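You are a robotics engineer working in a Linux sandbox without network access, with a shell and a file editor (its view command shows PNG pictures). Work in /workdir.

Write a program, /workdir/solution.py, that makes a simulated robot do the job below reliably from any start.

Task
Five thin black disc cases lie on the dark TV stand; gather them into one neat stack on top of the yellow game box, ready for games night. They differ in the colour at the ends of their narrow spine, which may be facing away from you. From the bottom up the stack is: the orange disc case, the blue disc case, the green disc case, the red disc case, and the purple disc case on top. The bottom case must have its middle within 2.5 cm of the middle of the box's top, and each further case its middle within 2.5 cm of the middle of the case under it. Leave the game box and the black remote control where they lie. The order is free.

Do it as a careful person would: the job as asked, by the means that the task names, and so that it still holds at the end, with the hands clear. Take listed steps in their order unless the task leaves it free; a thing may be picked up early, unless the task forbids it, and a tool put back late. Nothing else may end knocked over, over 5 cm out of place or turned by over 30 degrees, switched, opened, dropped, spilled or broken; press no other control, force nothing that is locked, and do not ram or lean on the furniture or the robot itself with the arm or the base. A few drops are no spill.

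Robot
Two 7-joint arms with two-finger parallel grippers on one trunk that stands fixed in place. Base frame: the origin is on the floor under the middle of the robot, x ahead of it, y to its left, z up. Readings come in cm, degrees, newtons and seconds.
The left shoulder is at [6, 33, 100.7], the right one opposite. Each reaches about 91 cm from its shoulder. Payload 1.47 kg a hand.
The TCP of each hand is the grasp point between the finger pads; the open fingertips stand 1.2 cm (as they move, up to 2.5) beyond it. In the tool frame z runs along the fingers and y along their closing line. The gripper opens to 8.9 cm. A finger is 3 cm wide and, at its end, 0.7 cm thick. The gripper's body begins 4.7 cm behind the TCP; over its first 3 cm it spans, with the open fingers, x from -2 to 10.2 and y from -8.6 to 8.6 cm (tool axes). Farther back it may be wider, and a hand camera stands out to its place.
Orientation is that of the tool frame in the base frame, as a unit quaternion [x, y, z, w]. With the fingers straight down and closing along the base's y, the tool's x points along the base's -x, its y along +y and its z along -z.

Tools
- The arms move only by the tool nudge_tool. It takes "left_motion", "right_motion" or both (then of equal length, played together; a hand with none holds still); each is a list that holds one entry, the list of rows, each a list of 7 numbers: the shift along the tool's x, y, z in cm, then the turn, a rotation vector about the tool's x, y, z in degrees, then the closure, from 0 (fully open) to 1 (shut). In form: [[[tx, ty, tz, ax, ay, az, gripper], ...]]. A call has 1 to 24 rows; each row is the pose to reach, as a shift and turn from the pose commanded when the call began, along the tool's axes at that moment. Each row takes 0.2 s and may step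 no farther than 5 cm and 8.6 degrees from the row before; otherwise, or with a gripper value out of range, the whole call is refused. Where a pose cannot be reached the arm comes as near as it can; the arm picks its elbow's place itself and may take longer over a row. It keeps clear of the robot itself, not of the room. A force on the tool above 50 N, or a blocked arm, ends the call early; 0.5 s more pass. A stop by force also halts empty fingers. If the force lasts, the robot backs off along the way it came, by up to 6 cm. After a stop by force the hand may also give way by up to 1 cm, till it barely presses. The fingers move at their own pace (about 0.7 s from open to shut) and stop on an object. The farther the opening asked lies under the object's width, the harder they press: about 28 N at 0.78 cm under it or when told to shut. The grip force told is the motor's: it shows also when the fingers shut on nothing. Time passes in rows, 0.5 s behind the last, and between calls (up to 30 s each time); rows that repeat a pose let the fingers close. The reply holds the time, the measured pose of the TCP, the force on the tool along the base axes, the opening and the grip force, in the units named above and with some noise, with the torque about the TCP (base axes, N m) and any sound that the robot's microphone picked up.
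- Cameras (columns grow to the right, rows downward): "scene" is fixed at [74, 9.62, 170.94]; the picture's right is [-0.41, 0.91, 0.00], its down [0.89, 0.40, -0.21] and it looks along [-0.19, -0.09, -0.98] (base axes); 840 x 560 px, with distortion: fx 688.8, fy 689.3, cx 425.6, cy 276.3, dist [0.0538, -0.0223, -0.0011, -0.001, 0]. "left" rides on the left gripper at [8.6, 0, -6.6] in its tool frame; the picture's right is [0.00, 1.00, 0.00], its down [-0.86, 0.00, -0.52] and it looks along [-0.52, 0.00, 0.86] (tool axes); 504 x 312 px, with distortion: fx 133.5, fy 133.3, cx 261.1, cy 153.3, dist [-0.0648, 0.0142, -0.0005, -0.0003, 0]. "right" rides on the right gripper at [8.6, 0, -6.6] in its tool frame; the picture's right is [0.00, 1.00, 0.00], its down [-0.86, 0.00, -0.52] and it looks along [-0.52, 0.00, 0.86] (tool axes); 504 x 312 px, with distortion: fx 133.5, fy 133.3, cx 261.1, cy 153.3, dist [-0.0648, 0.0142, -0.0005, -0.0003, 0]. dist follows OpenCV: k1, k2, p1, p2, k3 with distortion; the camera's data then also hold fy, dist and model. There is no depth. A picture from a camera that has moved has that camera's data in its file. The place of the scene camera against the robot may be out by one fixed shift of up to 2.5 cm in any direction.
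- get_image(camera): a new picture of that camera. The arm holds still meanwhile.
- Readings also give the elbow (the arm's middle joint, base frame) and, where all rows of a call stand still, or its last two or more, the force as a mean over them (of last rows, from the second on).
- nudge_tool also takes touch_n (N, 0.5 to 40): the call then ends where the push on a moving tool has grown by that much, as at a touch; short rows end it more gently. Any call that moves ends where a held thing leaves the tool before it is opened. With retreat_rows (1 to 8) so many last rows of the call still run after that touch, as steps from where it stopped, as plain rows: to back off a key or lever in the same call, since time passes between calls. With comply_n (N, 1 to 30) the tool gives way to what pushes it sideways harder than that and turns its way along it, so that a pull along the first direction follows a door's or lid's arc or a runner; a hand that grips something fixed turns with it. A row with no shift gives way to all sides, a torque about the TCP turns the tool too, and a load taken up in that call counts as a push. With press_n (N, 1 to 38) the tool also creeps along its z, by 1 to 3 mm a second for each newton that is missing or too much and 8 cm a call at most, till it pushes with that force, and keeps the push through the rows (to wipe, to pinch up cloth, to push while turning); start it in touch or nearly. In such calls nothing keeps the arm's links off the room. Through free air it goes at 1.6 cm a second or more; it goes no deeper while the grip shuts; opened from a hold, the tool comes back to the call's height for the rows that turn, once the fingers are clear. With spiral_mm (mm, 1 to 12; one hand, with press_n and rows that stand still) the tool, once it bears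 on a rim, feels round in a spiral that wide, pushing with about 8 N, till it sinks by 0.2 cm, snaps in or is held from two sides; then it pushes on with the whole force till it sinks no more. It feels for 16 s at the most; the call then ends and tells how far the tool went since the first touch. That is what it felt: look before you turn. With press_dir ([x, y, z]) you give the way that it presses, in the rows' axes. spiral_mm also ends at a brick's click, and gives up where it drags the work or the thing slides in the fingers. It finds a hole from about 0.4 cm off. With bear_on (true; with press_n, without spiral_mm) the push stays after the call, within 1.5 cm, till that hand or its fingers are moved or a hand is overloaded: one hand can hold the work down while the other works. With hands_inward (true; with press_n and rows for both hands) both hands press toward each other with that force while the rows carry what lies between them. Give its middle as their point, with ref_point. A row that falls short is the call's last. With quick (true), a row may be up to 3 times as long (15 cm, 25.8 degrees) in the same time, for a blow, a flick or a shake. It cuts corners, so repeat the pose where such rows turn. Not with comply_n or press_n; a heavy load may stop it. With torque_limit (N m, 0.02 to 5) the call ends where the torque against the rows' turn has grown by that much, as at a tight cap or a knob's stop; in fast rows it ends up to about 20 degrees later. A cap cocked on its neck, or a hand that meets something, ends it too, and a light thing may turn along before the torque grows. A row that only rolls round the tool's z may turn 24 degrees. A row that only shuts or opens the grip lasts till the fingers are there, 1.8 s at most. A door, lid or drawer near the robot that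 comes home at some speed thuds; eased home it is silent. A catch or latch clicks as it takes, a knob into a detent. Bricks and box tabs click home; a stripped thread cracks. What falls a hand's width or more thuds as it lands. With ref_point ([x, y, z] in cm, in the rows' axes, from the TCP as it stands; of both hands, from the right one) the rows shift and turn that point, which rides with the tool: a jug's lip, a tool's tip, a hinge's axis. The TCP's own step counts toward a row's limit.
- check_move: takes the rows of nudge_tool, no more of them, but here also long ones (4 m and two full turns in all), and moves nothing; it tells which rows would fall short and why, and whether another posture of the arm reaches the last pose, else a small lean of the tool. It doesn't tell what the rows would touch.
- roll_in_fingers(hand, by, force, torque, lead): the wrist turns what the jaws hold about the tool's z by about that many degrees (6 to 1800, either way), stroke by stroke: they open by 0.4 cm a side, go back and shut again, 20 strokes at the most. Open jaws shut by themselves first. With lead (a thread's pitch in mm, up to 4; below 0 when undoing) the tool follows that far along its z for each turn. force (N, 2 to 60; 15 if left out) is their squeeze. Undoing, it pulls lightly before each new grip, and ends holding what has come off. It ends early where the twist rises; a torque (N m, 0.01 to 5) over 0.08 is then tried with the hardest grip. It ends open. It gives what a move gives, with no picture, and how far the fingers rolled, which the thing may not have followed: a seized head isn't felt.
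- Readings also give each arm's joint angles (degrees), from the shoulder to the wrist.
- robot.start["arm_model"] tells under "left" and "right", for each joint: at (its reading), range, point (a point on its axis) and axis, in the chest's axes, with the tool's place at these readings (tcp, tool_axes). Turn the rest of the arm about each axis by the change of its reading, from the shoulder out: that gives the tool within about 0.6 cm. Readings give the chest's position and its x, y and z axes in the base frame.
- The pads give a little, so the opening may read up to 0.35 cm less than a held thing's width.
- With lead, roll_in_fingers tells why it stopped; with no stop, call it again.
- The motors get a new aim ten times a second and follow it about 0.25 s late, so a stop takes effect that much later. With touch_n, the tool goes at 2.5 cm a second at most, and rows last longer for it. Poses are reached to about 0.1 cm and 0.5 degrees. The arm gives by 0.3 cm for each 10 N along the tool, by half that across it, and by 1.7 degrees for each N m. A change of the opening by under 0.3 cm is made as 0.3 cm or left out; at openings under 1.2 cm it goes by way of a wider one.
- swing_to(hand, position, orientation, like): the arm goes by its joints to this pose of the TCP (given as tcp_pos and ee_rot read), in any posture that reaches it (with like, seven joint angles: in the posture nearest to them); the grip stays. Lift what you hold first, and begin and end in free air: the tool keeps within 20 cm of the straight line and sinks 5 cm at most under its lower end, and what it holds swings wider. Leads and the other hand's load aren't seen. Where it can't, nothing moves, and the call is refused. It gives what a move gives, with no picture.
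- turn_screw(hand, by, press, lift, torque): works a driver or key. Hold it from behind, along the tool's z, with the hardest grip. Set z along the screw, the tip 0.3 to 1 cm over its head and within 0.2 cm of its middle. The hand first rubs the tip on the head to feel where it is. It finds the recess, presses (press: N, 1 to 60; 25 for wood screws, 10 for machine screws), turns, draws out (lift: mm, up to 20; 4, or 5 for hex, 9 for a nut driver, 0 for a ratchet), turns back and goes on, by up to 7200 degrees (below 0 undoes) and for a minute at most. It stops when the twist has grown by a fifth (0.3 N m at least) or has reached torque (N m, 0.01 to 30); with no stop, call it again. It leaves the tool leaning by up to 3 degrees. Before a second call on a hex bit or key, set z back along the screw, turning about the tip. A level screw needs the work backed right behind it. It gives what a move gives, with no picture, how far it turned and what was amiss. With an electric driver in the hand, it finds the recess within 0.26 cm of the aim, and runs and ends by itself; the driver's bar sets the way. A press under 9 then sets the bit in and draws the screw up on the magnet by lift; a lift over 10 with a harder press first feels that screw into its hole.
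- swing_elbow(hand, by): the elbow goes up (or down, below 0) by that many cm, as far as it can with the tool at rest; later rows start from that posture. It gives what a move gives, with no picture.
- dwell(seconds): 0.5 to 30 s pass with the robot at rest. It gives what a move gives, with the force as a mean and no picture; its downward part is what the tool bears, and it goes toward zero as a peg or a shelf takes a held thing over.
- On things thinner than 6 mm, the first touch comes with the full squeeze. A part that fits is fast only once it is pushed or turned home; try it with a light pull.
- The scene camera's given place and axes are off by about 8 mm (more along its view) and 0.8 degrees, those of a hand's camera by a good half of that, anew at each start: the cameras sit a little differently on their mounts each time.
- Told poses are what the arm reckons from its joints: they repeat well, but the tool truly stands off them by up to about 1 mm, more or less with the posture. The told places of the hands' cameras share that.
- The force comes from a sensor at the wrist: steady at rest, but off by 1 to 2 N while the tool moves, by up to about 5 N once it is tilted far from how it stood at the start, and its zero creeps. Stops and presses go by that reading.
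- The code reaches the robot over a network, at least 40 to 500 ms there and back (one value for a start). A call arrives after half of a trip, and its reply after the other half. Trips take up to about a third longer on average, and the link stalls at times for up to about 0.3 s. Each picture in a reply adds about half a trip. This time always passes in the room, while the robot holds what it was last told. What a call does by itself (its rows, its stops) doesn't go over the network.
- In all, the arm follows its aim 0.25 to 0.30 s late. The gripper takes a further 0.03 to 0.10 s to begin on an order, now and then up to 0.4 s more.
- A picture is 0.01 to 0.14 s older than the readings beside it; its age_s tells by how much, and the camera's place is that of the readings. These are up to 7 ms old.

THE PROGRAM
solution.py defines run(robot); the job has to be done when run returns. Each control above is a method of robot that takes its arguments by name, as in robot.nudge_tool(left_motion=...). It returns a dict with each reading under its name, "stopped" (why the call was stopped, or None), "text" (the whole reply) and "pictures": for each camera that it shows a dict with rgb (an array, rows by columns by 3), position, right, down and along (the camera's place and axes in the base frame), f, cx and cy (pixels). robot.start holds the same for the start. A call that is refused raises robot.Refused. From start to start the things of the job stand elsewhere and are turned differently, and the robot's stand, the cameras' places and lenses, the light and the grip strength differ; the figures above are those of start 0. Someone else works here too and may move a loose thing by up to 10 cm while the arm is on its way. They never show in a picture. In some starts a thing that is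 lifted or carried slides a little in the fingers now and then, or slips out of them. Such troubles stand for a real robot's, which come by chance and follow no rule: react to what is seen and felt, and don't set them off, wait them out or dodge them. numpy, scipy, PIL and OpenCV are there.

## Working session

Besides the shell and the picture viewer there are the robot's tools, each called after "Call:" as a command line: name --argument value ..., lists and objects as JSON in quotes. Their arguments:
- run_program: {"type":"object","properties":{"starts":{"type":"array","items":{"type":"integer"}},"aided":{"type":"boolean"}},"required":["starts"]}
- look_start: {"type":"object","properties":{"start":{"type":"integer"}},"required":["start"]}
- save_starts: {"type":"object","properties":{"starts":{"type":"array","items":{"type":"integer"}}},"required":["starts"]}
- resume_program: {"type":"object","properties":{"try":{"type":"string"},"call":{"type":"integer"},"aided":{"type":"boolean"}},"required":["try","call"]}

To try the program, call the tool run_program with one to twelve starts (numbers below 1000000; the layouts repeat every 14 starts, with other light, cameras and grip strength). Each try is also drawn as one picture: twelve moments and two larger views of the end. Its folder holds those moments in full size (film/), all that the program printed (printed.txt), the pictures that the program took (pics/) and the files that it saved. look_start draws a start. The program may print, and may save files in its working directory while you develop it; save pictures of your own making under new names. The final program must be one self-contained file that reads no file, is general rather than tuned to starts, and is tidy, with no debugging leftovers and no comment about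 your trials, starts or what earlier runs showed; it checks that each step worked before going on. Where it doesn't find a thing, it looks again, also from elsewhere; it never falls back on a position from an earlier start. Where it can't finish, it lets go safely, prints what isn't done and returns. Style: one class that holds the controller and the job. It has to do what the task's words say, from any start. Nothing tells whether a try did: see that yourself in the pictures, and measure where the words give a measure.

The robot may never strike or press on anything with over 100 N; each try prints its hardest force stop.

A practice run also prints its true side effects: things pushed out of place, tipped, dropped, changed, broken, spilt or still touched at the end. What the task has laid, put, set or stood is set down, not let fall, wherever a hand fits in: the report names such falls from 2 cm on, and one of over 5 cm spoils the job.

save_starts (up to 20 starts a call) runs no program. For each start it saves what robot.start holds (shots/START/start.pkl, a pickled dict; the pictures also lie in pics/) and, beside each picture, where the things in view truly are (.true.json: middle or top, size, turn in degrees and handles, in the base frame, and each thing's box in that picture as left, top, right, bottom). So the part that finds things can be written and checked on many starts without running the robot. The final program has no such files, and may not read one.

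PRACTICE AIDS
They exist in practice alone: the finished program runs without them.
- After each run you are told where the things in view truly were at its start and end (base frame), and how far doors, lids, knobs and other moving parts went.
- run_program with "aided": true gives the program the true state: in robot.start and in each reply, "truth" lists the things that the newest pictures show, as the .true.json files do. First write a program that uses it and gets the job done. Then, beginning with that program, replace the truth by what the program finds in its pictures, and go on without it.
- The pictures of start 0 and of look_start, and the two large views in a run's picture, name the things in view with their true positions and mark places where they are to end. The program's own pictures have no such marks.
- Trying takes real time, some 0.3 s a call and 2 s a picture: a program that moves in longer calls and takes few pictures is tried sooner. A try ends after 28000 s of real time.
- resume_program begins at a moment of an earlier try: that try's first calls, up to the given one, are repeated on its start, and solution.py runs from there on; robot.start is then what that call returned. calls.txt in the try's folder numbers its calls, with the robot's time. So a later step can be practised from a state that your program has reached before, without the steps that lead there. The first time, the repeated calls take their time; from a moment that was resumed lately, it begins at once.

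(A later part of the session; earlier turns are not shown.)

View /workdir/runs/032_start498009/film.png

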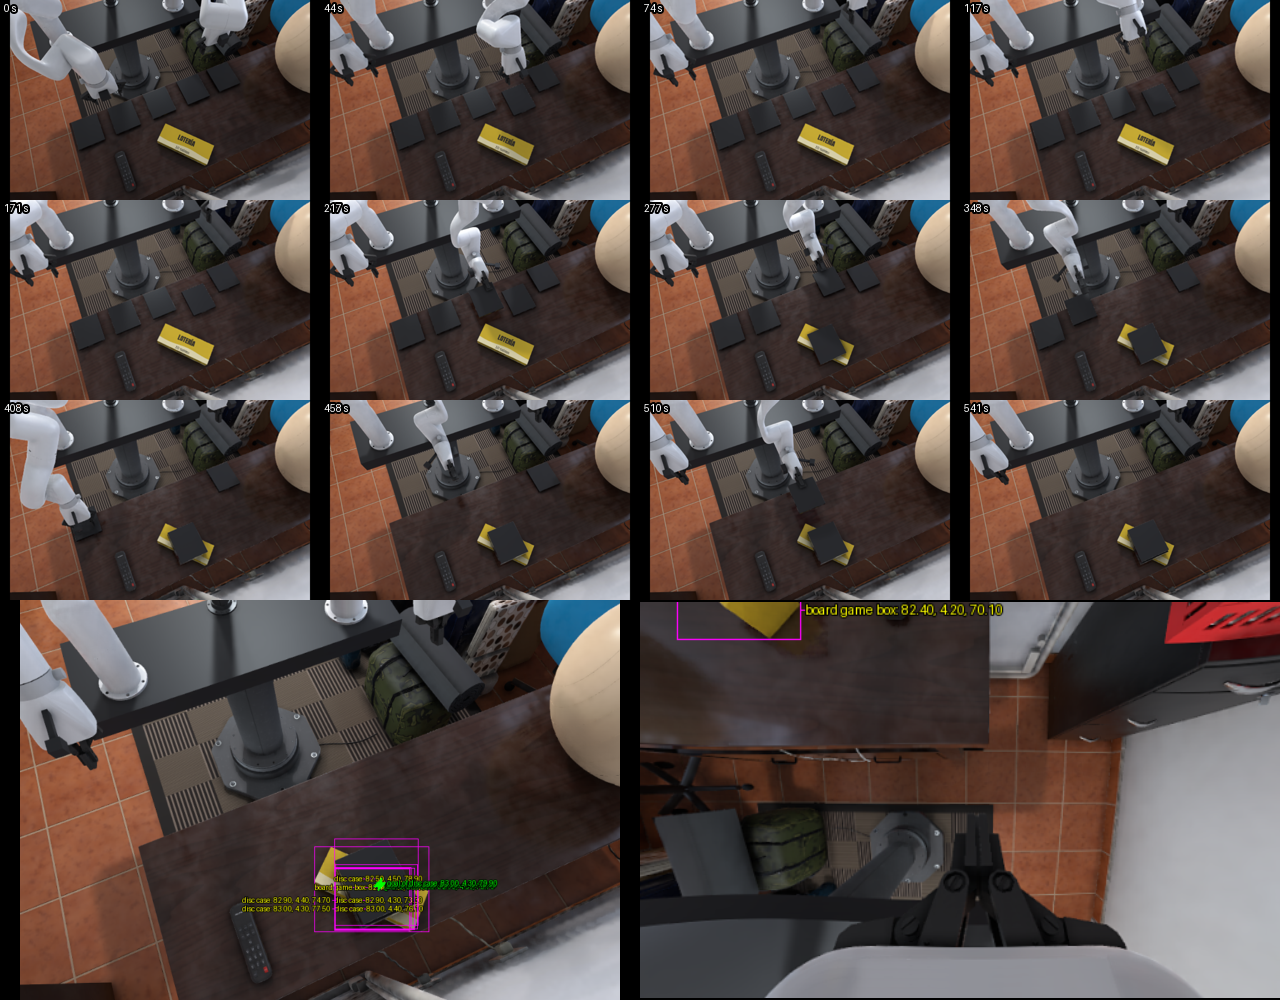

